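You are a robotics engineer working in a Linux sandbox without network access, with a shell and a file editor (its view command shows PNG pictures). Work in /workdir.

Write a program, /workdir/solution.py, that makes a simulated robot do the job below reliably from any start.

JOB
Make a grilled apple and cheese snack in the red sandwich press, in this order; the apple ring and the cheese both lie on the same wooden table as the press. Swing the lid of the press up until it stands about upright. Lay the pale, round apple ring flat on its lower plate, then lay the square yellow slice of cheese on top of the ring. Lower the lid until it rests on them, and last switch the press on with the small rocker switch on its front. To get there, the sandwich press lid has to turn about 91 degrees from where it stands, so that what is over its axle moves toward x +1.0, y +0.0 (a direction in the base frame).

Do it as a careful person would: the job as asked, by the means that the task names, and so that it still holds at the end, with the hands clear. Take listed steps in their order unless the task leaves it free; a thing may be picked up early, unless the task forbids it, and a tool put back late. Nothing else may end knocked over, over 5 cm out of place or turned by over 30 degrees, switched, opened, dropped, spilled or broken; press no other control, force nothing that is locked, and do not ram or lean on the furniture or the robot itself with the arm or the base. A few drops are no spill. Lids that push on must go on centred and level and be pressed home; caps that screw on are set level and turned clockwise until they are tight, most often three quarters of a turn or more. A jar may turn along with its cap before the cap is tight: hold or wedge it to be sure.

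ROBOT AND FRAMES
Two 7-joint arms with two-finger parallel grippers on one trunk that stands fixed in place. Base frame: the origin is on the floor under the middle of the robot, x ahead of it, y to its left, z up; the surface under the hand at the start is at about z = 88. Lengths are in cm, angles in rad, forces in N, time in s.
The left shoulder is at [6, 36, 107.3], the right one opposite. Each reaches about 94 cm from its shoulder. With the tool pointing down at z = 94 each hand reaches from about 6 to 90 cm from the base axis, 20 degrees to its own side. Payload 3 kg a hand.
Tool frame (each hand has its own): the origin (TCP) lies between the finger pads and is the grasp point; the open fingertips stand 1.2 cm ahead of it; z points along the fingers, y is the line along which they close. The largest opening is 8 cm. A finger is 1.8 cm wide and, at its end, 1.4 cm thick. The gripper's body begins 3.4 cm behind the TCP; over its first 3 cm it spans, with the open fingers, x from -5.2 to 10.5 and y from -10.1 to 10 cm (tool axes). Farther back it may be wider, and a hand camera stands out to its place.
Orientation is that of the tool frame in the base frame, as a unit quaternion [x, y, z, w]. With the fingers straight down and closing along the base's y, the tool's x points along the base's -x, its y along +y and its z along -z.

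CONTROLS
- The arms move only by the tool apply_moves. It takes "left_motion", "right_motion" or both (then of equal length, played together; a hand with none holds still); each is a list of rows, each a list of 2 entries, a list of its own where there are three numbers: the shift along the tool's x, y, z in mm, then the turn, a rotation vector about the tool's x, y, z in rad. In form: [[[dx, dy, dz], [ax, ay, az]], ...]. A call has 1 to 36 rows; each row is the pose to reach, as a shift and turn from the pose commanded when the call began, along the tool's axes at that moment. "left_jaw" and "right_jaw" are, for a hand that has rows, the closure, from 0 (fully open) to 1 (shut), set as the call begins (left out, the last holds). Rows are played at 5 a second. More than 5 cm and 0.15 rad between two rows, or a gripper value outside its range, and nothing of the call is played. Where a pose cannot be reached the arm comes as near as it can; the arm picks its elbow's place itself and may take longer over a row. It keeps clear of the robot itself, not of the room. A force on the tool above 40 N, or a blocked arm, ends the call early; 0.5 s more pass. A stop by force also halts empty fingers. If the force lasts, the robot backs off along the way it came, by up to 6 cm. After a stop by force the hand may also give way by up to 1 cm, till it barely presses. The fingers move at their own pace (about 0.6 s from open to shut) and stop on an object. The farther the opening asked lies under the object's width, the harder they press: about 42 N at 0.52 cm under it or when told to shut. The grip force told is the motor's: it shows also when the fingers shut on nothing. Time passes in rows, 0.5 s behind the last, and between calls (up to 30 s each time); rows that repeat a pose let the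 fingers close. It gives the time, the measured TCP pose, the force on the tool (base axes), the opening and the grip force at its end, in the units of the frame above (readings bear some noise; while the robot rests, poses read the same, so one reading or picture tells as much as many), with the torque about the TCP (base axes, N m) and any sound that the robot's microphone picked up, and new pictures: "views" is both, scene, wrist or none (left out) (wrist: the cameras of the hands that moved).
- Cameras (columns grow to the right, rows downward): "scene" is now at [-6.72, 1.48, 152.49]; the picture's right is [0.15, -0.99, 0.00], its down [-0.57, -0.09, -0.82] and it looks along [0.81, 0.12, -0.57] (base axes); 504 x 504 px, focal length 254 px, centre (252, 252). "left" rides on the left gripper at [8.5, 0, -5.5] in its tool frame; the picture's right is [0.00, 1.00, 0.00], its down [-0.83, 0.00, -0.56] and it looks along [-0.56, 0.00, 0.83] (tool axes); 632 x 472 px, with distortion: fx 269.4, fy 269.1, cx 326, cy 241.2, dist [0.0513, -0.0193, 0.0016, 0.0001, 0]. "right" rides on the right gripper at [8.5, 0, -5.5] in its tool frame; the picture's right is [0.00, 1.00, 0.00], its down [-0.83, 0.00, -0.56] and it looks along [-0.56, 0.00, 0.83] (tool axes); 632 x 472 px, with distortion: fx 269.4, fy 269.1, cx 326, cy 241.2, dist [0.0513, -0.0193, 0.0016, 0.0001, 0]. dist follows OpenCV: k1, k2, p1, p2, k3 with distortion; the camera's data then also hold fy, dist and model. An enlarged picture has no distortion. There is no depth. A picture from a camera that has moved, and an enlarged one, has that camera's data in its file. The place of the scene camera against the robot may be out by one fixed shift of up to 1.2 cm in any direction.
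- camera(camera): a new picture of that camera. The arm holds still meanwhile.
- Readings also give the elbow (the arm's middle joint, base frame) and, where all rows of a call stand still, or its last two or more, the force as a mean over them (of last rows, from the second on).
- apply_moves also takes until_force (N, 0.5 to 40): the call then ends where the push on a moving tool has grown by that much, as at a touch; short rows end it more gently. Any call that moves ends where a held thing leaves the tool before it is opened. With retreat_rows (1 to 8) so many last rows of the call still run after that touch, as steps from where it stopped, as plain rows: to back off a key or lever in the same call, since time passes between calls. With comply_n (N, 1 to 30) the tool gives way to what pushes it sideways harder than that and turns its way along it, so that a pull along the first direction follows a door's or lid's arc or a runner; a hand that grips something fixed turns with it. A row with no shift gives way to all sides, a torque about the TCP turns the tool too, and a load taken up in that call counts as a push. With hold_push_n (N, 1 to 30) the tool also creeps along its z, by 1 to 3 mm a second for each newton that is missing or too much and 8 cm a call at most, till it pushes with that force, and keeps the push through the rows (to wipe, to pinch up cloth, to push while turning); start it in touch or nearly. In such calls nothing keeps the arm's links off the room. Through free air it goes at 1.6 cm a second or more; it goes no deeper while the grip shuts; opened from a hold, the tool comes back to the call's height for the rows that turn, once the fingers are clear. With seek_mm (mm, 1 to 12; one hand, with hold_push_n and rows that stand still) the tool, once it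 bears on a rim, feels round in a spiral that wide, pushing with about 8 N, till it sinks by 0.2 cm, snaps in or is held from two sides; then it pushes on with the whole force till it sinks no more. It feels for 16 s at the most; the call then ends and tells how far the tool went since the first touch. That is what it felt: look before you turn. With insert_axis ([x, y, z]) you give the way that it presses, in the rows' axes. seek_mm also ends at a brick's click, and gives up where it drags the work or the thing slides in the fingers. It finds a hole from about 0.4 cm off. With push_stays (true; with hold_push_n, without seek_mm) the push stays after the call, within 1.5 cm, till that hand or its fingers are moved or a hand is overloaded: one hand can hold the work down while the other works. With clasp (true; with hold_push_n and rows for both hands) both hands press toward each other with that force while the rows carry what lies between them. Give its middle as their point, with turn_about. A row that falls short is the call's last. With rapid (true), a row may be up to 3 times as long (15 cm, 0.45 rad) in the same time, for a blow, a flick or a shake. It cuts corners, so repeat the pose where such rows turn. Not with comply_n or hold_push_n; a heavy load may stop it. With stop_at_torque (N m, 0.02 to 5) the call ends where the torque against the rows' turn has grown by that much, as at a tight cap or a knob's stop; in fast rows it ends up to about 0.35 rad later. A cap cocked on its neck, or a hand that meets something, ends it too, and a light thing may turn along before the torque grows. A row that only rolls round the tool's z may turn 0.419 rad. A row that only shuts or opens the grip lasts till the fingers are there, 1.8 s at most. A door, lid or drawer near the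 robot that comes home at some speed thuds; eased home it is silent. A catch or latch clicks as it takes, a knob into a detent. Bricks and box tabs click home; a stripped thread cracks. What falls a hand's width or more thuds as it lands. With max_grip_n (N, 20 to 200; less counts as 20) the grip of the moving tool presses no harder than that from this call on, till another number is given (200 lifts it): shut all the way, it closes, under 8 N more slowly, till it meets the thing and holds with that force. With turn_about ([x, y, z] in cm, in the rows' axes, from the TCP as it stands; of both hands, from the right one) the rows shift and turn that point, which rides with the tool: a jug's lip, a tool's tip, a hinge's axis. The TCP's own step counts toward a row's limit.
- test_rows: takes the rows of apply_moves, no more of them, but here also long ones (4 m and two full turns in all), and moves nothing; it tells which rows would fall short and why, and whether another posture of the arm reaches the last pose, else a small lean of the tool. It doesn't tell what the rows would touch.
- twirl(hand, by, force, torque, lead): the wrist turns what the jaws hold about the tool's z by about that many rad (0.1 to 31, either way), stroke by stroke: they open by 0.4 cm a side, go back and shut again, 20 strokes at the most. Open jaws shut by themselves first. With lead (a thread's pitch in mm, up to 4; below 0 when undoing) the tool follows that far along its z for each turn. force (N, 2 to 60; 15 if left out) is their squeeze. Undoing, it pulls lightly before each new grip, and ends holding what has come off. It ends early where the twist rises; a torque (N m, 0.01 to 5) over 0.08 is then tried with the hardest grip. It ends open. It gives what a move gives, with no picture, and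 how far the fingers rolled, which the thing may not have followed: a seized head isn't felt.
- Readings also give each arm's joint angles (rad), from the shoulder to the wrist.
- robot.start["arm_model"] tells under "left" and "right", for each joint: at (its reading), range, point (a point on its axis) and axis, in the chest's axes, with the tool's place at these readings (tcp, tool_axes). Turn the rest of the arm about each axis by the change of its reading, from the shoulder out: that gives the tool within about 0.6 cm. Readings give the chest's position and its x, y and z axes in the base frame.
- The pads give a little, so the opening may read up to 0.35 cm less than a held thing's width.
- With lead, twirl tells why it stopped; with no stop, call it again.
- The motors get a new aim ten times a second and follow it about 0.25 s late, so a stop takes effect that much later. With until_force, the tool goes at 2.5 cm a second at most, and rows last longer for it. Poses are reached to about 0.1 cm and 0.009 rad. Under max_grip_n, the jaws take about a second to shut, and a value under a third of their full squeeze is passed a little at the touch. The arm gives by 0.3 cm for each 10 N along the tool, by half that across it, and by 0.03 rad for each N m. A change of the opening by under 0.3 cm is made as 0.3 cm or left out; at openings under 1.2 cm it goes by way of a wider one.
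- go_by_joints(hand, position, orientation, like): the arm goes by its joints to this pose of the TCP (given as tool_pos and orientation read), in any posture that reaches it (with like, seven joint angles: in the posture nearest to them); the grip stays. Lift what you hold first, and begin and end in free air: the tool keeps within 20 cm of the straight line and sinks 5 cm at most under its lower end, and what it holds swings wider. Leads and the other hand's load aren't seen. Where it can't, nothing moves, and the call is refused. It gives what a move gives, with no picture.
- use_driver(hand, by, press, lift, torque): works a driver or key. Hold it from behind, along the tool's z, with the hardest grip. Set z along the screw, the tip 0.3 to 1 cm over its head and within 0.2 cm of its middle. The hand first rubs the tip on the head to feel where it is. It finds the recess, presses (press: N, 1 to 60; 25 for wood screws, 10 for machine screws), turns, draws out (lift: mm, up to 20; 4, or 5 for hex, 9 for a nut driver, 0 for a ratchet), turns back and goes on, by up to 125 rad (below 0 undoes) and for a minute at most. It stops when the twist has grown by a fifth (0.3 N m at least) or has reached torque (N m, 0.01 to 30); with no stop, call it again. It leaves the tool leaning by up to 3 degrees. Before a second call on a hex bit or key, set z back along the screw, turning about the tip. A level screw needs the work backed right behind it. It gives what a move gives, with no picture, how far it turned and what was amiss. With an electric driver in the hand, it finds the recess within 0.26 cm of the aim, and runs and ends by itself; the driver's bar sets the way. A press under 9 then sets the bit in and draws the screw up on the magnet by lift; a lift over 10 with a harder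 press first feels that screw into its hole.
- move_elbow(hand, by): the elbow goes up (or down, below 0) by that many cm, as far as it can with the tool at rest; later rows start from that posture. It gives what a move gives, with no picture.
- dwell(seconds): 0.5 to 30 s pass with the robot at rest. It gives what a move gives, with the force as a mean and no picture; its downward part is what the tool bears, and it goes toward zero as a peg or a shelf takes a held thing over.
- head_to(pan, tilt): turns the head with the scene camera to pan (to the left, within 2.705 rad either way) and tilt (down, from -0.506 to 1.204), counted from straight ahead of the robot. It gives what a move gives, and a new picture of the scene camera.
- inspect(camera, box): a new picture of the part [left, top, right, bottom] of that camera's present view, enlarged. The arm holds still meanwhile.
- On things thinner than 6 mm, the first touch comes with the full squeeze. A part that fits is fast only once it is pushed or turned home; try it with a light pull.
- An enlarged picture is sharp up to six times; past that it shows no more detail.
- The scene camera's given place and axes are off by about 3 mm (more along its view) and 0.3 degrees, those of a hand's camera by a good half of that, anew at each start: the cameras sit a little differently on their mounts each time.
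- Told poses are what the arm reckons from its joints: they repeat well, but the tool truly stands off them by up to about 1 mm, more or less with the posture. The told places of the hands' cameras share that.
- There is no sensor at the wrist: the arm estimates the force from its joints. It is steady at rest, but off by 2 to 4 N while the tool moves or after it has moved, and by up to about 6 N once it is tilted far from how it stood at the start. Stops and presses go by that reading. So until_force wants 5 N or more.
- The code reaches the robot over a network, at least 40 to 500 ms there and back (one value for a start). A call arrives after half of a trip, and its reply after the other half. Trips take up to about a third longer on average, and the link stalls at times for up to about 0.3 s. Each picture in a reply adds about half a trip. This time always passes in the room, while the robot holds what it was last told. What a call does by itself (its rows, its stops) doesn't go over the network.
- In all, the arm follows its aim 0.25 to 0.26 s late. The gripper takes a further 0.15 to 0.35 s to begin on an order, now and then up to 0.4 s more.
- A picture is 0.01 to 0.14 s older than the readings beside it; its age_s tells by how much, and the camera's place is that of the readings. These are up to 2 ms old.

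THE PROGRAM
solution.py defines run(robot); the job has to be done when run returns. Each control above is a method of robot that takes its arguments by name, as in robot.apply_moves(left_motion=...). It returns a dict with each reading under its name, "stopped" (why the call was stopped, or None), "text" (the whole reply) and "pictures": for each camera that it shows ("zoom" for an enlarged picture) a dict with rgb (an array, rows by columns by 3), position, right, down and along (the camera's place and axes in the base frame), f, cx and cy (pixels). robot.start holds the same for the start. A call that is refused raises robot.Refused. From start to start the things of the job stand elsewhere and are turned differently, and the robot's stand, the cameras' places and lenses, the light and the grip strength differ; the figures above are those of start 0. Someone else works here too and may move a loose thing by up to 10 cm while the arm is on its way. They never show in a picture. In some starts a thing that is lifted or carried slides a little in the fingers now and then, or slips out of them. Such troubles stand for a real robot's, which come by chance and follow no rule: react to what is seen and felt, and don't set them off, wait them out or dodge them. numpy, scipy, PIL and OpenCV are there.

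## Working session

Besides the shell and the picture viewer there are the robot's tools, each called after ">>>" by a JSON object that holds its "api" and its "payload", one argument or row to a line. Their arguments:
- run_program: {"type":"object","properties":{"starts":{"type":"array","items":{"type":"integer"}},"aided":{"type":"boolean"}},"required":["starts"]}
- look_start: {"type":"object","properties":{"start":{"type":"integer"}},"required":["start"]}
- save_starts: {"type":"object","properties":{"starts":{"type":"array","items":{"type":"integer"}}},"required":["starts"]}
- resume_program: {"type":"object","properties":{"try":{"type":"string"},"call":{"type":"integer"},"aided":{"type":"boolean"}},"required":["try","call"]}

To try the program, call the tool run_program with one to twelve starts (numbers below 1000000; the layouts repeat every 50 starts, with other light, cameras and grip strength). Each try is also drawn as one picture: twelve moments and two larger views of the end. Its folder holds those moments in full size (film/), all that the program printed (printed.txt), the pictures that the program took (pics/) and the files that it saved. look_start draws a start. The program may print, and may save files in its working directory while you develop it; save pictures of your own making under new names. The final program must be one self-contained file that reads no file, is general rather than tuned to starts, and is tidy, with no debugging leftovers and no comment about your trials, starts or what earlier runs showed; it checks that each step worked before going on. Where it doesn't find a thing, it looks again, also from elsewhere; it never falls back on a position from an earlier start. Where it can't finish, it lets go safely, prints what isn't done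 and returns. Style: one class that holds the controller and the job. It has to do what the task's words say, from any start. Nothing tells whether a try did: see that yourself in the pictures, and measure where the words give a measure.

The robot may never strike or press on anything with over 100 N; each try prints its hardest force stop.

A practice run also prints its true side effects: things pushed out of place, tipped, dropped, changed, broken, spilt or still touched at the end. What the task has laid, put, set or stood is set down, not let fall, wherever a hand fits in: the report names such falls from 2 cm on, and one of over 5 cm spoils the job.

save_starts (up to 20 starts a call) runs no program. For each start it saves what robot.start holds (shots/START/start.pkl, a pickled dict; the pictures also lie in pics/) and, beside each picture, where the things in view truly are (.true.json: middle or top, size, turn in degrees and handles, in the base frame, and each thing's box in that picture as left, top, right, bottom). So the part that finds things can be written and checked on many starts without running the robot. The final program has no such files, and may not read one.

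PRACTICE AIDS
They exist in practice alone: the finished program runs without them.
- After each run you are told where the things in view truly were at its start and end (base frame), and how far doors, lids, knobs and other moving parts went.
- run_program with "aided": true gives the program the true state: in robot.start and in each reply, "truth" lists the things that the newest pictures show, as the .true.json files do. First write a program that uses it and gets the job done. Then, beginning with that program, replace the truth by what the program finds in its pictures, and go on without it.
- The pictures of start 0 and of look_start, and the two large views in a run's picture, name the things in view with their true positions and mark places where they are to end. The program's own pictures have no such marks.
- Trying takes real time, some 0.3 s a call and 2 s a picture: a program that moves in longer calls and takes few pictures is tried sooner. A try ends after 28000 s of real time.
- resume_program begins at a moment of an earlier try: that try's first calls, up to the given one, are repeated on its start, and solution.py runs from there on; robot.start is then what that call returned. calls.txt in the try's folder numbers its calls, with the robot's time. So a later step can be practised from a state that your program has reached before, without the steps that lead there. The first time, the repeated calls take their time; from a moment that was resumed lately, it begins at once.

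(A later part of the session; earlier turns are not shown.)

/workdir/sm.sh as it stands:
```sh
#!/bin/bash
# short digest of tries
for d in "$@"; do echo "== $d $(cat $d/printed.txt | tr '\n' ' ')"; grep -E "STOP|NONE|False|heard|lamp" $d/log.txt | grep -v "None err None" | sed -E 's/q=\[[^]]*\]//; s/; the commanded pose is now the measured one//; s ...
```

>>> {"api": "run_program", "payload": {
  "starts": [173,152,153,157,165,169,174,178,200,201,204,206],
  "aided": true
}}

```text
start 173: the program ran to its end; ended at 245 s after 92 calls; force stops 0; side effects: none; picture: runs/020_start173/film.png
truly, at the start (base frame, cm): sandwich press lid middle [65.3, -5.0, 97.3], turned to -0.0 degrees (shut 0.0, open 100.0); apple ring middle [32.2, -8.6, 88.3], turned -139.0 degrees; raclette cheese middle [47.9, -1.4, 88.4], turned 14.0 degrees; sandwich press switch middle [53.9, -16.0, 90.8], turned to -7.0 degrees (shut -7.0, open 7.0)
truly, at the end (base frame, cm): sandwich press lid middle [65.4, -5.0, 98.1], turned to 3.1 degrees (shut 0.0, open 100.0); sandwich press switch middle [53.9, -16.0, 90.7], turned to 7.0 degrees (shut -7.0, open 7.0); white egg middle [32.0, -28.0, 94.2], turned -91.0 degrees; white egg middle [39.0, -28.0, 94.2], turned -91.0 degrees; nut mill crank middle [61.6, -47.0, 102.5], turned to 0.0 degrees (shut 0.0, open 360.0); chilled dough ball middle [35.1, 36.9, 89.6], turned -91.0 degrees; chilled dough ball middle [40.6, 36.9, 89.6], turned -91.0 degrees; chilled dough ball middle [35.1, 42.7, 89.6], turned -91.0 degrees; egg cup middle [32.0, -28.0, 90.2], turned -90.0 degrees; baking bowl middle [40.0, -47.0, 91.0], turned 144.0 degrees; egg cup middle [39.0, -28.0, 90.2], turned -90.0 degrees; chilled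 dough ball middle [40.6, 42.7, 89.6], turned -91.0 degrees; chilled dough ball middle [35.1, 48.5, 89.6], turned -91.0 degrees; dough tray middle [38.0, 43.0, 89.0], turned -90.0 degrees; chilled dough ball middle [40.6, 48.5, 89.6], turned -91.0 degrees; wafer iron dial middle [54.8, 34.5, 92.2], turned to 0.0 degrees (shut 0.0, open 60.0)
truly, parts that move: sandwich press lid turns from 0 (shut) to 100 (open) degrees: -0 at the start, -0 to 100 on the way, 3.1 at the end; sandwich press switch turns from -7 (shut) to 7 (open) degrees: -7 at the start, -7 to 7 on the way, 7 at the end; wafer iron dial turns from 0 (shut) to 60 (open) degrees: 0 at the start, 0 to 0 on the way, 0 at the end; nut mill crank turns from 0 (shut) to 360 (open) degrees: 0 at the start, 0 to 0 on the way, 0 at the end; top tin drawer slides from 0 (shut) to 410 (open) mm: 0 at the start, 0 to 0 on the way, 0 at the end; middle tin drawer slides from 0 (shut) to 410 (open) mm: 0 at the start, 0 to 0 on the way, 0 at the end
The snack is in the press and the press is on.

start 152: the program ran to its end; ended at 211 s after 91 calls; force stops 0; side effects: none; picture: runs/020_start152/film.png
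truly, at the start (base frame, cm): sandwich press lid middle [70.3, -5.0, 97.3], turned to -0.0 degrees (shut 0.0, open 100.0); apple ring middle [53.1, -14.7, 88.3], turned -164.0 degrees; raclette cheese middle [37.0, -4.4, 88.4], turned -18.0 degrees; sandwich press switch middle [58.9, -16.0, 90.8], turned to -7.0 degrees (shut -7.0, open 7.0)
truly, at the end (base frame, cm): sandwich press lid middle [70.4, -5.0, 98.1], turned to 3.1 degrees (shut 0.0, open 100.0); sandwich press switch middle [58.9, -16.0, 90.7], turned to 7.0 degrees (shut -7.0, open 7.0); white egg middle [37.0, -28.0, 94.2], turned -91.0 degrees; white egg middle [44.0, -28.0, 94.2], turned -91.0 degrees; chilled dough ball middle [40.1, 36.9, 89.6], turned -91.0 degrees; chilled dough ball middle [40.1, 42.7, 89.6], turned -91.0 degrees; egg cup middle [37.0, -28.0, 90.2], turned -90.0 degrees; chilled dough ball middle [45.6, 36.9, 89.6], turned -91.0 degrees; chilled dough ball middle [45.6, 42.7, 89.6], turned -91.0 degrees; chilled dough ball middle [40.1, 48.5, 89.6], turned -91.0 degrees; egg cup middle [44.0, -28.0, 90.2], turned -90.0 degrees; baking bowl middle [45.0, -47.0, 91.0], turned 144.0 degrees; dough tray middle [43.0, 43.0, 89.0], turned -90.0 degrees; chilled dough ball middle [45.6, 48.5, 89.6], turned -91.0 degrees; nut mill crank middle [66.6, -47.0, 102.5], turned to 0.0 degrees (shut 0.0, open 360.0)
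truly, parts that move: sandwich press lid turns from 0 (shut) to 100 (open) degrees: -0 at the start, -0 to 100 on the way, 3.1 at the end; sandwich press switch turns from -7 (shut) to 7 (open) degrees: -7 at the start, -7 to 7 on the way, 7 at the end; nut mill crank turns from 0 (shut) to 360 (open) degrees: 0 at the start, 0 to 0 on the way, 0 at the end; top tin drawer slides from 0 (shut) to 410 (open) mm: 0 at the start, 0 to 0 on the way, 0 at the end; wafer iron dial turns from 0 (shut) to 60 (open) degrees: 0 at the start, 0 to 0 on the way, 0 at the end; middle tin drawer slides from 0 (shut) to 410 (open) mm: 0 at the start, 0 to 0 on the way, 0 at the end
The snack is in the press and the press is on.

start 153: the program ran to its end; ended at 238 s after 94 calls; force stops 0; side effects: none; picture: runs/020_start153/film.png
truly, at the start (base frame, cm): sandwich press lid middle [65.3, -5.0, 97.3], turned to -0.0 degrees (shut 0.0, open 100.0); apple ring middle [48.6, -6.3, 88.3], turned 103.0 degrees; raclette cheese middle [29.5, -9.1, 88.4], turned -59.0 degrees; sandwich press switch middle [53.9, -16.0, 90.8], turned to -7.0 degrees (shut -7.0, open 7.0)
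truly, at the end (base frame, cm): sandwich press lid middle [65.4, -5.0, 98.0], turned to 3.1 degrees (shut 0.0, open 100.0); sandwich press switch middle [53.9, -16.0, 90.7], turned to 7.0 degrees (shut -7.0, open 7.0); white egg middle [32.0, -28.0, 94.2], turned -91.0 degrees; white egg middle [39.0, -28.0, 94.2], turned -91.0 degrees; chilled dough ball middle [35.1, 36.9, 89.6], turned -91.0 degrees; nut mill crank middle [61.6, -47.0, 102.5], turned to 0.0 degrees (shut 0.0, open 360.0); chilled dough ball middle [40.6, 36.9, 89.6], turned -91.0 degrees; chilled dough ball middle [35.1, 42.7, 89.6], turned -91.0 degrees; egg cup middle [32.0, -28.0, 90.2], turned -90.0 degrees; baking bowl middle [40.0, -47.0, 91.0], turned 144.0 degrees; chilled dough ball middle [40.6, 42.7, 89.6], turned -91.0 degrees; egg cup middle [39.0, -28.0, 90.2], turned -90.0 degrees; chilled dough ball middle [35.1, 48.5, 89.6], turned -91.0 degrees; dough tray middle [38.0, 43.0, 89.0], turned -90.0 degrees; chilled dough ball middle [40.6, 48.5, 89.6], turned -91.0 degrees; wafer iron dial middle [54.8, 34.5, 92.2], turned to 0.0 degrees (shut 0.0, open 60.0)
truly, parts that move: sandwich press lid turns from 0 (shut) to 100 (open) degrees: -0 at the start, -0 to 100 on the way, 3.1 at the end; sandwich press switch turns from -7 (shut) to 7 (open) degrees: -7 at the start, -7 to 7 on the way, 7 at the end; wafer iron dial turns from 0 (shut) to 60 (open) degrees: 0 at the start, 0 to 0 on the way, 0 at the end; nut mill crank turns from 0 (shut) to 360 (open) degrees: 0 at the start, 0 to 0 on the way, 0 at the end; top tin drawer slides from 0 (shut) to 410 (open) mm: 0 at the start, 0 to 0 on the way, 0 at the end; middle tin drawer slides from 0 (shut) to 410 (open) mm: 0 at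 the start, 0 to 0 on the way, 0 at the end
The snack is in the press and the press is on.

start 157: the program ran to its end; ended at 205 s after 93 calls; force stops 0; side effects: none; picture: runs/020_start157/film.png
truly, at the start (base frame, cm): sandwich press lid middle [65.3, -5.0, 97.3], turned to -0.0 degrees (shut 0.0, open 100.0); apple ring middle [29.2, -18.7, 88.3], turned 20.0 degrees; raclette cheese middle [44.9, -7.3, 88.4], turned -144.0 degrees; sandwich press switch middle [53.9, -16.0, 90.8], turned to -7.0 degrees (shut -7.0, open 7.0)
truly, at the end (base frame, cm): sandwich press lid middle [65.5, -5.0, 98.1], turned to 3.1 degrees (shut 0.0, open 100.0); sandwich press switch middle [53.9, -16.0, 90.7], turned to 7.0 degrees (shut -7.0, open 7.0); white egg middle [32.0, -28.0, 94.2], turned -91.0 degrees; white egg middle [39.0, -28.0, 94.2], turned -91.0 degrees; nut mill crank middle [61.6, -47.0, 102.5], turned to 0.0 degrees (shut 0.0, open 360.0); chilled dough ball middle [35.1, 36.9, 89.6], turned -91.0 degrees; chilled dough ball middle [35.1, 42.7, 89.6], turned -91.0 degrees; chilled dough ball middle [40.6, 36.9, 89.6], turned -91.0 degrees; egg cup middle [32.0, -28.0, 90.2], turned -90.0 degrees; baking bowl middle [40.0, -47.0, 91.0], turned 144.0 degrees; egg cup middle [39.0, -28.0, 90.2], turned -90.0 degrees; chilled dough ball middle [40.6, 42.7, 89.6], turned -91.0 degrees; chilled dough ball middle [35.1, 48.5, 89.6], turned -91.0 degrees; dough tray middle [38.0, 43.0, 89.0], turned -90.0 degrees; chilled dough ball middle [40.6, 48.5, 89.6], turned -91.0 degrees; wafer iron dial middle [54.8, 34.5, 92.2], turned to 0.0 degrees (shut 0.0, open 60.0)
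truly, parts that move: sandwich press lid turns from 0 (shut) to 100 (open) degrees: -0 at the start, -0 to 100 on the way, 3.1 at the end; sandwich press switch turns from -7 (shut) to 7 (open) degrees: -7 at the start, -7 to 7 on the way, 7 at the end; wafer iron dial turns from 0 (shut) to 60 (open) degrees: 0 at the start, 0 to 0 on the way, 0 at the end; nut mill crank turns from 0 (shut) to 360 (open) degrees: 0 at the start, 0 to 0 on the way, 0 at the end; top tin drawer slides from 0 (shut) to 410 (open) mm: 0 at the start, 0 to 0 on the way, 0 at the end; middle tin drawer slides from 0 (shut) to 410 (open) mm: 0 at the start, 0 to 0 on the way, 0 at the end
The snack is in the press and the press is on.

start 165: the program ran to its end; ended at 228 s after 93 calls; force stops 0; side effects: none; picture: runs/020_start165/film.png
truly, at the start (base frame, cm): sandwich press lid middle [60.3, -5.0, 97.3], turned to -0.0 degrees (shut 0.0, open 100.0); apple ring middle [27.8, -18.2, 88.3], turned 132.0 degrees; raclette cheese middle [43.0, -5.0, 88.4], turned 153.0 degrees; sandwich press switch middle [48.9, -16.0, 90.8], turned to -7.0 degrees (shut -7.0, open 7.0)
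truly, at the end (base frame, cm): sandwich press lid middle [60.4, -5.0, 98.0], turned to 3.1 degrees (shut 0.0, open 100.0); sandwich press switch middle [48.9, -16.0, 90.7], turned to 7.0 degrees (shut -7.0, open 7.0); white egg middle [34.0, -28.0, 94.2], turned -91.0 degrees; nut mill crank middle [56.6, -47.0, 102.5], turned to 0.0 degrees (shut 0.0, open 360.0); white egg middle [27.0, -28.0, 94.2], turned -91.0 degrees; chilled dough ball middle [35.6, 36.9, 89.6], turned -91.0 degrees; chilled dough ball middle [30.1, 36.9, 89.6], turned -91.0 degrees; baking bowl middle [35.0, -47.0, 91.0], turned 144.0 degrees; chilled dough ball middle [35.6, 42.7, 89.6], turned -91.0 degrees; wafer iron dial middle [49.8, 34.5, 92.2], turned to 0.0 degrees (shut 0.0, open 60.0); chilled dough ball middle [30.1, 42.7, 89.6], turned -91.0 degrees; egg cup middle [34.0, -28.0, 90.2], turned -90.0 degrees; egg cup middle [27.0, -28.0, 90.2], turned -90.0 degrees; dough tray middle [33.0, 43.0, 89.0], turned -90.0 degrees; chilled dough ball middle [35.6, 48.5, 89.6], turned -91.0 degrees; wafer iron lid middle [62.1, 39.0, 98.5], turned to -0.0 degrees (shut 0.0, open 100.0)
truly, parts that move: sandwich press lid turns from 0 (shut) to 100 (open) degrees: -0 at the start, -0 to 100 on the way, 3.1 at the end; sandwich press switch turns from -7 (shut) to 7 (open) degrees: -7 at the start, -7 to 7 on the way, 7 at the end; wafer iron dial turns from 0 (shut) to 60 (open) degrees: 0 at the start, 0 to 0 on the way, 0 at the end; wafer iron lid turns from 0 (shut) to 100 (open) degrees: -0 at the start, -0 to -0 on the way, -0 at the end; nut mill crank turns from 0 (shut) to 360 (open) degrees: 0 at the start, 0 to 0 on the way, 0 at the end; top tin drawer slides from 0 (shut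) to 410 (open) mm: 0 at the start, 0 to 0 on the way, 0 at the end; middle tin drawer slides from 0 (shut) to 410 (open) mm: 0 at the start, 0 to 0 on the way, 0 at the end
The snack is in the press and the press is on.

start 169: the program ran to its end; ended at 197 s after 90 calls; force stops 0; side effects: none; picture: runs/020_start169/film.png
truly, at the start (base frame, cm): sandwich press lid middle [60.3, -5.0, 97.3], turned to -0.0 degrees (shut 0.0, open 100.0); apple ring middle [43.9, -26.1, 88.3], turned 14.0 degrees; raclette cheese middle [40.6, -7.5, 88.4], turned -10.0 degrees; sandwich press switch middle [48.9, -16.0, 90.8], turned to -7.0 degrees (shut -7.0, open 7.0)
truly, at the end (base frame, cm): sandwich press lid middle [60.4, -5.0, 98.1], turned to 3.2 degrees (shut 0.0, open 100.0); sandwich press switch middle [48.9, -16.0, 90.7], turned to 7.0 degrees (shut -7.0, open 7.0); white egg middle [34.0, -28.0, 94.2], turned -91.0 degrees; nut mill crank middle [56.6, -47.0, 102.5], turned to 0.0 degrees (shut 0.0, open 360.0); white egg middle [27.0, -28.0, 94.2], turned -91.0 degrees; chilled dough ball middle [35.6, 36.9, 89.6], turned -91.0 degrees; chilled dough ball middle [30.1, 36.9, 89.6], turned -91.0 degrees; chilled dough ball middle [35.6, 42.7, 89.6], turned -91.0 degrees; wafer iron dial middle [49.8, 34.5, 92.2], turned to 0.0 degrees (shut 0.0, open 60.0); chilled dough ball middle [30.1, 42.7, 89.6], turned -91.0 degrees; baking bowl middle [35.0, -47.0, 91.0], turned 144.0 degrees; egg cup middle [34.0, -28.0, 90.2], turned -90.0 degrees; egg cup middle [27.0, -28.0, 90.2], turned -90.0 degrees; dough tray middle [33.0, 43.0, 89.0], turned -90.0 degrees; chilled dough ball middle [35.6, 48.5, 89.6], turned -91.0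 degrees; wafer iron lid middle [62.1, 39.0, 98.5], turned to -0.0 degrees (shut 0.0, open 100.0)
truly, parts that move: sandwich press lid turns from 0 (shut) to 100 (open) degrees: -0 at the start, -0 to 100 on the way, 3.2 at the end; sandwich press switch turns from -7 (shut) to 7 (open) degrees: -7 at the start, -7 to 7 on the way, 7 at the end; wafer iron dial turns from 0 (shut) to 60 (open) degrees: 0 at the start, 0 to 0 on the way, 0 at the end; wafer iron lid turns from 0 (shut) to 100 (open) degrees: -0 at the start, -0 to -0 on the way, -0 at the end; nut mill crank turns from 0 (shut) to 360 (open) degrees: 0 at the start, 0 to 0 on the way, 0 at the end; top tin drawer slides from 0 (shut) to 410 (open) mm: 0 at the start, 0 to 0 on the way, 0 at the end; middle tin drawer slides from 0 (shut) to 410 (open) mm: 0 at the start, 0 to 0 on the way, 0 at the end
The snack is in the press and the press is on.

start 174: the program ran to its end; ended at 228 s after 101 calls; force stops 0; side effects: none; picture: runs/020_start174/film.png
truly, at the start (base frame, cm): sandwich press lid middle [65.3, -5.0, 97.3], turned to -0.0 degrees (shut 0.0, open 100.0); apple ring middle [29.9, -13.0, 88.3], turned 109.0 degrees; raclette cheese middle [31.8, -3.5, 88.4], turned -105.0 degrees; sandwich press switch middle [53.9, -16.0, 90.8], turned to -7.0 degrees (shut -7.0, open 7.0)
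truly, at the end (base frame, cm): sandwich press lid middle [65.4, -5.0, 98.1], turned to 3.4 degrees (shut 0.0, open 100.0); sandwich press switch middle [53.9, -16.0, 90.7], turned to 7.0 degrees (shut -7.0, open 7.0); white egg middle [32.0, -28.0, 94.2], turned -91.0 degrees; white egg middle [39.0, -28.0, 94.2], turned -91.0 degrees; chilled dough ball middle [35.1, 36.9, 89.6], turned -91.0 degrees; nut mill crank middle [61.6, -47.0, 102.5], turned to 0.0 degrees (shut 0.0, open 360.0); chilled dough ball middle [40.6, 36.9, 89.6], turned -91.0 degrees; chilled dough ball middle [35.1, 42.7, 89.6], turned -91.0 degrees; egg cup middle [32.0, -28.0, 90.2], turned -90.0 degrees; baking bowl middle [40.0, -47.0, 91.0], turned 144.0 degrees; egg cup middle [39.0, -28.0, 90.2], turned -90.0 degrees; chilled dough ball middle [40.6, 42.7, 89.6], turned -91.0 degrees; chilled dough ball middle [35.1, 48.5, 89.6], turned -91.0 degrees; dough tray middle [38.0, 43.0, 89.0], turned -90.0 degrees; chilled dough ball middle [40.6, 48.5, 89.6], turned -91.0 degrees; wafer iron dial middle [54.8, 34.5, 92.2], turned to 0.0 degrees (shut 0.0, open 60.0)
truly, parts that move: sandwich press lid turns from 0 (shut) to 100 (open) degrees: -0 at the start, -0 to 100 on the way, 3.4 at the end; sandwich press switch turns from -7 (shut) to 7 (open) degrees: -7 at the start, -7 to 7 on the way, 7 at the end; wafer iron dial turns from 0 (shut) to 60 (open) degrees: 0 at the start, 0 to 0 on the way, 0 at the end; nut mill crank turns from 0 (shut) to 360 (open) degrees: 0 at the start, 0 to 0 on the way, 0 at the end; top tin drawer slides from 0 (shut) to 410 (open) mm: 0 at the start, 0 to 0 on the way, 0 at the end; middle tin drawer slides from 0 (shut) to 410 (open) mm: 0 at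 the start, 0 to 0 on the way, 0 at the end
The snack is in the press and the press is on.

start 178: the program ran to its end; ended at 199 s after 94 calls; force stops 0; side effects: none; picture: runs/020_start178/film.png
truly, at the start (base frame, cm): sandwich press lid middle [65.3, -5.0, 97.3], turned to -0.0 degrees (shut 0.0, open 100.0); apple ring middle [45.9, -14.5, 88.3], turned 176.0 degrees; raclette cheese middle [36.2, -8.7, 88.4], turned -21.0 degrees; sandwich press switch middle [53.9, -16.0, 90.8], turned to -7.0 degrees (shut -7.0, open 7.0)
truly, at the end (base frame, cm): sandwich press lid middle [65.4, -5.0, 98.0], turned to 3.1 degrees (shut 0.0, open 100.0); sandwich press switch middle [53.9, -16.0, 90.7], turned to 7.0 degrees (shut -7.0, open 7.0); white egg middle [32.0, -28.0, 94.2], turned -91.0 degrees; white egg middle [39.0, -28.0, 94.2], turned -91.0 degrees; nut mill crank middle [61.6, -47.0, 102.5], turned to 0.0 degrees (shut 0.0, open 360.0); chilled dough ball middle [35.1, 36.9, 89.6], turned -91.0 degrees; chilled dough ball middle [40.6, 36.9, 89.6], turned -91.0 degrees; chilled dough ball middle [35.1, 42.7, 89.6], turned -91.0 degrees; egg cup middle [32.0, -28.0, 90.2], turned -90.0 degrees; baking bowl middle [40.0, -47.0, 91.0], turned 144.0 degrees; egg cup middle [39.0, -28.0, 90.2], turned -90.0 degrees; chilled dough ball middle [40.6, 42.7, 89.6], turned -91.0 degrees; chilled dough ball middle [35.1, 48.5, 89.6], turned -91.0 degrees; dough tray middle [38.0, 43.0, 89.0], turned -90.0 degrees; chilled dough ball middle [40.6, 48.5, 89.6], turned -91.0 degrees; wafer iron dial middle [54.8, 34.5, 92.2], turned to 0.0 degrees (shut 0.0, open 60.0)
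truly, parts that move: sandwich press lid turns from 0 (shut) to 100 (open) degrees: -0 at the start, -0 to 100 on the way, 3.1 at the end; sandwich press switch turns from -7 (shut) to 7 (open) degrees: -7 at the start, -7 to 7 on the way, 7 at the end; wafer iron dial turns from 0 (shut) to 60 (open) degrees: 0 at the start, 0 to 0 on the way, 0 at the end; nut mill crank turns from 0 (shut) to 360 (open) degrees: 0 at the start, 0 to 0 on the way, 0 at the end; top tin drawer slides from 0 (shut) to 410 (open) mm: 0 at the start, 0 to 0 on the way, 0 at the end; middle tin drawer slides from 0 (shut) to 410 (open) mm: 0 at the start, 0 to 0 on the way, 0 at the end
The snack is in the press and the press is on.

start 200: the program ran to its end; ended at 216 s after 89 calls; force stops 0; side effects: none; picture: runs/020_start200/film.png
truly, at the start (base frame, cm): sandwich press lid middle [70.3, 5.0, 97.3], turned to -0.0 degrees (shut 0.0, open 100.0); apple ring middle [52.8, 7.5, 88.3], turned 161.0 degrees; raclette cheese middle [43.3, -3.6, 88.4], turned 12.0 degrees; sandwich press switch middle [58.9, -6.0, 90.8], turned to -7.0 degrees (shut -7.0, open 7.0)
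truly, at the end (base frame, cm): sandwich press lid middle [69.5, 5.5, 98.1], turned to 3.3 degrees (shut 0.0, open 100.0); sandwich press switch middle [58.3, -5.9, 90.7], turned to 7.0 degrees (shut -7.0, open 7.0); white egg middle [37.0, -18.0, 94.2], turned -91.0 degrees; baking bowl middle [45.0, -37.0, 91.0], turned 144.0 degrees; white egg middle [44.0, -18.0, 94.2], turned -91.0 degrees; chilled dough ball middle [40.1, 46.9, 89.6], turned -91.0 degrees; nut mill crank middle [66.6, -37.0, 102.5], turned to 0.0 degrees (shut 0.0, open 360.0); chilled dough ball middle [45.6, 46.9, 89.6], turned -91.0 degrees; wafer plate middle [42.0, 23.0, 89.2], turned -90.0 degrees; chilled dough ball middle [40.1, 52.7, 89.6], turned -91.0 degrees; egg cup middle [37.0, -18.0, 90.2], turned -90.0 degrees
truly, parts that move: sandwich press lid turns from 0 (shut) to 100 (open) degrees: -0 at the start, -0 to 100 on the way, 3.3 at the end; sandwich press switch turns from -7 (shut) to 7 (open) degrees: -7 at the start, -7 to 7 on the way, 7 at the end; nut mill crank turns from 0 (shut) to 360 (open) degrees: 0 at the start, 0 to 0 on the way, 0 at the end; wafer iron dial turns from 0 (shut) to 60 (open) degrees: 0 at the start, 0 to 0 on the way, 0 at the end; top tin drawer slides from 0 (shut) to 410 (open) mm: 0 at the start, 0 to 0 on the way, 0 at the end; wafer iron lid turns from 0 (shut) to 100 (open) degrees: -0 at the start, -0 to -0 on the way, -0 at the end; middle tin drawer slides from 0 (shut) to 410 (open) mm: 0 at the start, 0 to 0 on the way, 0 at the end
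The snack is in the press and the press is on.

start 201: the program ran to its end; ended at 242 s after 96 calls; force stops 0; side effects: none; picture: runs/020_start201/film.png
truly, at the start (base frame, cm): sandwich press lid middle [60.3, 0.0, 97.3], turned to -0.0 degrees (shut 0.0, open 100.0); apple ring middle [25.2, -7.6, 88.3], turned 100.0 degrees; raclette cheese middle [38.4, -8.9, 88.4], turned -7.0 degrees; sandwich press switch middle [48.9, -11.0, 90.8], turned to -7.0 degrees (shut -7.0, open 7.0); nut mill crank middle [56.6, -42.0, 102.5], turned to 0.0 degrees (shut 0.0, open 360.0)
truly, at the end (base frame, cm): sandwich press lid middle [60.4, 0.0, 98.1], turned to 3.2 degrees (shut 0.0, open 100.0); sandwich press switch middle [48.9, -11.0, 90.7], turned to 7.0 degrees (shut -7.0, open 7.0); nut mill crank middle [56.6, -42.0, 102.5], turned to 0.0 degrees (shut 0.0, open 360.0); white egg middle [34.0, -23.0, 94.2], turned -91.0 degrees; white egg middle [27.0, -23.0, 94.2], turned -91.0 degrees; baking bowl middle [35.0, -42.0, 91.0], turned 144.0 degrees; chilled dough ball middle [35.6, 41.9, 89.6], turned -91.0 degrees; chilled dough ball middle [30.1, 41.9, 89.6], turned -91.0 degrees; wafer iron dial middle [49.8, 39.5, 92.2], turned to 0.0 degrees (shut 0.0, open 60.0); chilled dough ball middle [35.6, 47.7, 89.6], turned -91.0 degrees; chilled dough ball middle [30.1, 47.7, 89.6], turned -91.0 degrees; egg cup middle [34.0, -23.0, 90.2], turned -90.0 degrees; wafer iron lid middle [62.1, 44.0, 98.5], turned to -0.0 degrees (shut 0.0, open 100.0); egg cup middle [27.0, -23.0, 90.2], turned -90.0 degrees; dough tray middle [33.0, 48.0, 89.0], turned -90.0 degrees; chilled dough ball middle [35.6, 53.5, 89.6], turned -91.0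 degrees
truly, parts that move: sandwich press lid turns from 0 (shut) to 100 (open) degrees: -0 at the start, -0 to 100 on the way, 3.2 at the end; sandwich press switch turns from -7 (shut) to 7 (open) degrees: -7 at the start, -7 to 7 on the way, 7 at the end; nut mill crank turns from 0 (shut) to 360 (open) degrees: 0 at the start, 0 to 0 on the way, 0 at the end; wafer iron dial turns from 0 (shut) to 60 (open) degrees: 0 at the start, 0 to 0 on the way, 0 at the end; wafer iron lid turns from 0 (shut) to 100 (open) degrees: -0 at the start, -0 to -0 on the way, -0 at the end; top tin drawer slides from 0 (shut) to 410 (open) mm: 0 at the start, 0 to 0 on the way, 0 at the end; middle tin drawer slides from 0 (shut) to 410 (open) mm: 0 at the start, 0 to 0 on the way, 0 at the end
The snack is in the press and the press is on.

start 204: the program ran to its end; ended at 242 s after 99 calls; force stops 0; side effects: none; picture: runs/020_start204/film.png
truly, at the start (base frame, cm): sandwich press lid middle [60.3, 0.0, 97.3], turned to -0.0 degrees (shut 0.0, open 100.0); apple ring middle [23.7, 2.0, 88.3], turned -169.0 degrees; raclette cheese middle [40.7, -0.1, 88.4], turned -44.0 degrees; sandwich press switch middle [48.9, -11.0, 90.8], turned to -7.0 degrees (shut -7.0, open 7.0)
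truly, at the end (base frame, cm): sandwich press lid middle [60.4, 0.0, 98.0], turned to 3.1 degrees (shut 0.0, open 100.0); sandwich press switch middle [48.9, -11.0, 90.7], turned to 7.0 degrees (shut -7.0, open 7.0); nut mill crank middle [56.6, -42.0, 102.5], turned to 0.0 degrees (shut 0.0, open 360.0); white egg middle [34.0, -23.0, 94.2], turned -91.0 degrees; white egg middle [27.0, -23.0, 94.2], turned -91.0 degrees; baking bowl middle [35.0, -42.0, 91.0], turned 144.0 degrees; chilled dough ball middle [35.6, 41.9, 89.6], turned -91.0 degrees; chilled dough ball middle [30.1, 41.9, 89.6], turned -91.0 degrees; wafer iron dial middle [49.8, 39.5, 92.2], turned to 0.0 degrees (shut 0.0, open 60.0); chilled dough ball middle [35.6, 47.7, 89.6], turned -91.0 degrees; chilled dough ball middle [30.1, 47.7, 89.6], turned -91.0 degrees; egg cup middle [34.0, -23.0, 90.2], turned -90.0 degrees; wafer iron lid middle [62.1, 44.0, 98.5], turned to -0.0 degrees (shut 0.0, open 100.0); egg cup middle [27.0, -23.0, 90.2], turned -90.0 degrees; dough tray middle [33.0, 48.0, 89.0], turned -90.0 degrees; chilled dough ball middle [35.6, 53.5, 89.6], turned -91.0 degrees
truly, parts that move: sandwich press lid turns from 0 (shut) to 100 (open) degrees: -0 at the start, -0 to 100 on the way, 3.1 at the end; sandwich press switch turns from -7 (shut) to 7 (open) degrees: -7 at the start, -7 to 7 on the way, 7 at the end; wafer iron dial turns from 0 (shut) to 60 (open) degrees: 0 at the start, 0 to 0 on the way, 0 at the end; wafer iron lid turns from 0 (shut) to 100 (open) degrees: -0 at the start, -0 to -0 on the way, -0 at the end; nut mill crank turns from 0 (shut) to 360 (open) degrees: 0 at the start, 0 to 0 on the way, 0 at the end; top tin drawer slides from 0 (shut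) to 410 (open) mm: 0 at the start, 0 to 0 on the way, 0 at the end; middle tin drawer slides from 0 (shut) to 410 (open) mm: 0 at the start, 0 to 0 on the way, 0 at the end
The snack is in the press and the press is on.

start 206: the program ran to its end; ended at 356 s after 160 calls; force stops 0; side effects: none; picture: runs/020_start206/film.png
truly, at the start (base frame, cm): sandwich press lid middle [70.3, 5.0, 97.3], turned to -0.0 degrees (shut 0.0, open 100.0); apple ring middle [35.6, -9.3, 88.3], turned 167.0 degrees; raclette cheese middle [54.0, -4.2, 88.4], turned 108.0 degrees; sandwich press switch middle [58.9, -6.0, 90.8], turned to -7.0 degrees (shut -7.0, open 7.0)
truly, at the end (base frame, cm): sandwich press lid middle [70.4, 5.0, 98.0], turned to 3.0 degrees (shut 0.0, open 100.0); sandwich press switch middle [58.9, -6.0, 90.7], turned to 7.0 degrees (shut -7.0, open 7.0); white egg middle [37.0, -18.0, 94.2], turned -91.0 degrees; baking bowl middle [45.0, -37.0, 91.0], turned 144.0 degrees; white egg middle [44.0, -18.0, 94.2], turned -91.0 degrees; chilled dough ball middle [40.1, 46.9, 89.6], turned -91.0 degrees; nut mill crank middle [66.6, -37.0, 102.5], turned to 0.0 degrees (shut 0.0, open 360.0); chilled dough ball middle [45.6, 46.9, 89.6], turned -91.0 degrees; wafer plate middle [42.0, 23.0, 89.2], turned -90.0 degrees; chilled dough ball middle [40.1, 52.7, 89.6], turned -91.0 degrees; egg cup middle [37.0, -18.0, 90.2], turned -90.0 degrees
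truly, parts that move: sandwich press lid turns from 0 (shut) to 100 (open) degrees: -0 at the start, -0 to 100 on the way, 3 at the end; sandwich press switch turns from -7 (shut) to 7 (open) degrees: -7 at the start, -7 to 7 on the way, 7 at the end; nut mill crank turns from 0 (shut) to 360 (open) degrees: 0 at the start, 0 to 0 on the way, 0 at the end; wafer iron dial turns from 0 (shut) to 60 (open) degrees: 0 at the start, 0 to 0 on the way, 0 at the end; top tin drawer slides from 0 (shut) to 410 (open) mm: 0 at the start, 0 to 0 on the way, 0 at the end; wafer iron lid turns from 0 (shut) to 100 (open) degrees: -0 at the start, -0 to -0 on the way, -0 at the end; middle tin drawer slides from 0 (shut) to 410 (open) mm: 0 at the start, 0 to 0 on the way, 0 at the end
The snack is in the press and the press is on.
```

```bash
cd /workdir; ./sm.sh runs/020_*
```

```text
== runs/020_start152 The snack is in the press and the press is on. 
#84 t=187 l n=2 [57.4, -20.41, 91.25] F[-6.0, 1.1, 0.9] w=8.01 g=0.1   heard: click
   > lamp_lit True [195.02, 4.79] true 7.0 
== runs/020_start153 The snack is in the press and the press is on. 
#87 t=212 l n=2 [52.6, -20.4, 91.1] F[-10.2, 0.8, -1.4] w=8.0 g=0.2   heard: click
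   > lamp_lit True [231.51, 8.57] true 7.0 
== runs/020_start157 The snack is in the press and the press is on. 
#86 t=182 l n=2 [52.48, -20.74, 91.15] F[-9.1, -0.5, -2.5] w=8.0 g=0.1   heard: click
   > lamp_lit True [231.68, 8.5] true 7.0 
== runs/020_start165 The snack is in the press and the press is on. 
#86 t=203 l n=2 [47.49, -20.51, 91.26] F[-9.1, 0.7, -0.8] w=7.99 g=0.1   heard: click
   > lamp_lit True [211.43, 6.99] true 7.0 
== runs/020_start169 The snack is in the press and the press is on. 
   > spot cheese right r42 NONE true [40.6, -7.5, 88.4] 
#83 t=174 l n=2 [47.42, -20.6, 91.39] F[-4.9, 1.0, -3.3] w=7.99 g=0.0   heard: click
   > lamp_lit True [235.94, 7.94] true 7.0 
== runs/020_start173 The snack is in the press and the press is on. 
#36 t=88 r n=7 [65.77, -5.0, 95.15] F[1.5, 1.4, 2.2] w=5.99 g=17.8  STOP stopped in row 7 (right hand): the force on the tool changed by as much as was asked; the commanded pose now lies on 
#85 t=218 l n=2 [52.45, -20.48, 91.21] F[-8.9, 1.5, -0.2] w=7.99 g=0.1   heard: click
   > lamp_lit True [198.62, 7.12] true 7.0 
== runs/020_start174 The snack is in the press and the press is on. 
   > trace apple ring right share 0.35 NONE at [29.79, -13.2, 88.0] err [-6.41, 5.6, 0.0] tyaw 109.0 
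#94 t=205 l n=2 [52.45, -20.36, 91.34] F[-8.3, 1.3, -0.8] w=8.0 g=0.0   heard: click
   > lamp_lit True [226.2, 8.65] true 7.0 
== runs/020_start178 The snack is in the press and the press is on. 
#87 t=176 l n=2 [52.57, -20.74, 91.14] F[-10.1, -1.5, 0.3] w=8.0 g=0.1   heard: click
   > lamp_lit True [205.73, 5.58] true 7.0 
== runs/020_start200 The snack is in the press and the press is on. 
#83 t=196 l n=2 [56.95, -10.45, 91.23] F[-7.6, -0.3, 3.2] w=8.01 g=0.1   heard: click
   > lamp_lit True [212.32, 8.33] true 7.0 
== runs/020_start201 The snack is in the press and the press is on. 
#89 t=217 l n=2 [47.44, -15.62, 91.34] F[-6.8, 0.1, 2.1] w=7.97 g=0.0   heard: click
   > lamp_lit True [206.59, 5.76] true 7.0 
== runs/020_start204 The snack is in the press and the press is on. 
   > spot apple ring right r42 NONE true [23.7, 2.0, 88.3] 
   > spot cheese left r42 NONE true [40.7, -0.1, 88.4] 
   > spot cheese right r42 NONE true [40.7, -0.1, 88.4] 
#92 t=217 l n=2 [47.45, -15.28, 91.36] F[-4.3, 0.9, -2.1] w=8.01 g=0.1   heard: click
   > lamp_lit True [224.77, 8.94] true 7.0 
== runs/020_start206 The snack is in the press and the press is on. 
#54 t=120 l n=17 [70.15, 4.68, 97.78] F[-1.5, 0.8, 1.2] w=2.94 g=0.1  STOP stopped in row 15 (left hand): the held thing left the tool 
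   > spot apple ring left r42 NONE true [70.7, 5.0, 94.1] 
   > spot apple ring right r42 NONE true [70.7, 5.0, 94.1] 
   > spot apple ring scene r42 NONE true [70.7, 5.0, 94.1] 
   > spot cheese left r42 NONE true [67.5, 3.2, 94.8] 
   > spot cheese right r42 NONE true [67.5, 3.2, 94.8] 
   > spot cheese scene r42 NONE true [67.5, 3.2, 94.8] 
#77 t=168 l n=18 [67.43, 3.1, 96.53] F[-2.9, 0.2, 2.8] w=0.31 g=0.0  STOP stopped in row 17 (left hand): the force on the tool changed by as much as was asked; the commanded pose now lies on
#122 t=259 l n=8 [69.76, 4.76, 96.02] F[-3.1, 0.2, 3.4] w=6.48 g=17.9  STOP stopped in row 7 (left hand): the force on the tool changed by as much as was asked; the commanded pose now lies o
#154 t=336 l n=2 [57.38, -10.26, 91.3] F[-7.0, 0.2, -1.3] w=7.97 g=0.3   heard: click
   > lamp_lit True [206.12, 4.95] true 7.0 
```

```bash
cd /workdir; sed -E 's/q=\[[^]]*\]//' runs/020_start200/log.txt | cut -c1-170 | tail -42
```

```text
   > trace cheese left share 0.98 [43.11, -3.6, 88.0] moved [-0.35, -0.15] yaw 11 err [-0.19, -0.0, 0.05] tyaw 12.0 (0.2s)
   > choose_grasp [11.26, 0.0] room 1.24 n=162 (0.0s)
#47 t=100 l n=1 [43.06, -3.64, 100.36] F[-0.3, 1.9, 2.4] w=7.95 g=0.1   
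#48 t=105 l n=11 [43.15, -3.61, 92.39] F[-0.2, 0.7, 2.1] w=7.95 g=0.1   
   > trace cheese left share 0.98 [42.91, -3.65, 88.0] moved [-0.2, -0.05] yaw 11 err [-0.39, -0.05, 0.05] tyaw 12.0 (0.2s)
#50 t=108 l n=10 [42.88, -3.64, 89.32] F[0.4, 0.2, 3.2] w=7.95 g=0.1   
#51 t=111 l n=7 [42.89, -3.64, 89.33] F[0.2, 0.2, 3.0] w=6.47 g=18.7   
#52 t=116 l n=22 [71.15, 5.08, 97.63] F[-1.8, 0.9, 1.7] w=6.47 g=18.5   
#53 t=118 l n=7 [71.14, 5.07, 97.64] F[-1.7, 0.9, 1.7] w=6.47 g=18.7   
#54 t=121 l n=7 [71.11, 5.04, 95.88] F[-1.9, 1.0, 2.7] w=6.47 g=18.9   
#55 t=123 l n=7 [71.1, 5.02, 95.84] F[-1.0, -0.2, 2.5] w=7.95 g=0.0   
#56 t=125 l n=7 [71.1, 4.95, 104.86] F[-1.4, 0.4, 0.9] w=7.95 g=0.0   
   > trace cheese left share 1.00 [71.26, 5.11, 94.4] moved [0.15, 0.05] yaw -0 err [-0.24, 0.01, -0.05] tyaw 0.0 (0.2s)
#58 t=131 l n=18 [34.07, 35.99, 129.96] F[-0.9, -0.1, 2.0] w=7.95 g=0.0   
   > fit_press True ['l', 'r'] [84.42, 4.93, -0.37, 99.24] err [0.02, -0.07, -0.37, -0.76] q [0.32, 0.15, 1690.0] (0.5s)
#62 t=138 l n=18 [81.32, 10.65, 130.29] F[-2.1, -1.5, 2.5] w=4.37 g=0.1   
#63 t=139 l n=3 [81.48, 10.43, 129.95] F[-0.9, -0.6, 4.1] w=4.37 g=0.0   
   > fit_press True ['l'] [84.75, 5.0, -0.25, 99.73] err [0.35, 0.0, -0.25, -0.27] q [0.4, 0.35, 832.0] (0.1s)
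#65 t=141 l n=2 [87.87, 10.55, 126.49] F[-1.4, -0.2, 4.1] w=4.37 g=0.1   
#66 t=143 l n=9 [91.5, 10.38, 124.28] F[0.1, 0.9, 3.3] w=4.37 g=0.0   
#67 t=146 l n=7 [91.54, 10.4, 124.22] F[-1.5, -0.3, 3.2] w=2.16 g=20.3   
#68 t=149 l n=7 [91.54, 10.4, 124.21] F[-0.1, -0.5, 3.2] w=2.66 g=0.0   
#69 t=157 l n=36 [55.85, 10.52, 100.79] F[7.2, -1.0, -3.5] w=2.63 g=0.0   
#70 t=161 l n=18 [54.98, 10.46, 96.61] F[-1.9, 0.7, 1.7] w=3.61 g=0.2   
#71 t=164 l n=7 [54.82, 10.48, 96.44] F[-6.2, 1.0, -0.3] w=4.31 g=0.1   
#72 t=166 l n=6 [48.63, 10.46, 105.62] F[-0.7, -1.2, 2.7] w=4.4 g=0.1   
#73 t=170 l n=17 [33.87, 35.95, 130.0] F[0.6, 0.8, 2.4] w=8.01 g=0.1   
   > fit_press True ['l', 'r'] [83.49, 5.95, 1.66, 2.7] err [0.09, 0.05, -0.06, -0.6] q [0.29, 0.16, 1557.0] (0.4s)
#77 t=175 r n=12 [34.06, -45.23, 130.08] F[-2.2, -3.0, 1.0] w=8.01 g=0.1   
#78 t=181 l n=25 [47.67, -9.23, 109.96] F[0.7, -1.5, 4.4] w=8.01 g=0.1   
#79 t=187 l n=16 [47.61, -9.27, 96.86] F[-0.5, 0.7, 1.8] w=8.01 g=0.1   
   > fit_press True ['l'] [83.76, 5.5, 0.99, 2.96] err [0.36, -0.4, -0.73, -0.34] q [0.37, 0.25, 923.0] (0.2s)
#81 t=193 l n=12 [56.02, -10.32, 91.54] F[-1.7, -0.8, 5.8] w=8.01 g=0.0   
#82 t=194 l n=5 [56.82, -10.52, 91.6] F[-7.8, -1.6, 5.0] w=8.01 g=0.0   
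#83 t=196 l n=2 [56.95, -10.45, 91.23] F[-7.6, -0.3, 3.2] w=8.01 g=0.1   heard: click
#84 t=198 l n=8 [47.65, -9.34, 96.87] F[-0.7, -0.9, 2.5] w=8.01 g=0.0   
#85 t=204 l n=27 [43.94, -3.57, 109.99] F[-1.8, 1.5, 3.1] w=8.01 g=0.0   
#86 t=209 l n=10 [43.87, -3.63, 102.0] F[-1.2, 0.9, 3.3] w=8.01 g=0.1   
   > fit_press True ['l'] [82.97, 5.6, 0.86, 3.25] err [-0.43, -0.3, -0.86, -0.05] q [0.43, 0.22, 911.0] (0.2s)
   > lamp_lit True [212.32, 8.33] true 7.0 (0.2s)
#88 t=213 l n=16 [33.81, 36.03, 129.82] F[-1.5, -2.3, 4.0] w=8.01 g=0.0   
#89 t=216 r n=12 [33.93, -35.98, 129.94] F[0.3, -3.8, 0.0] w=8.01 g=0.0   
```

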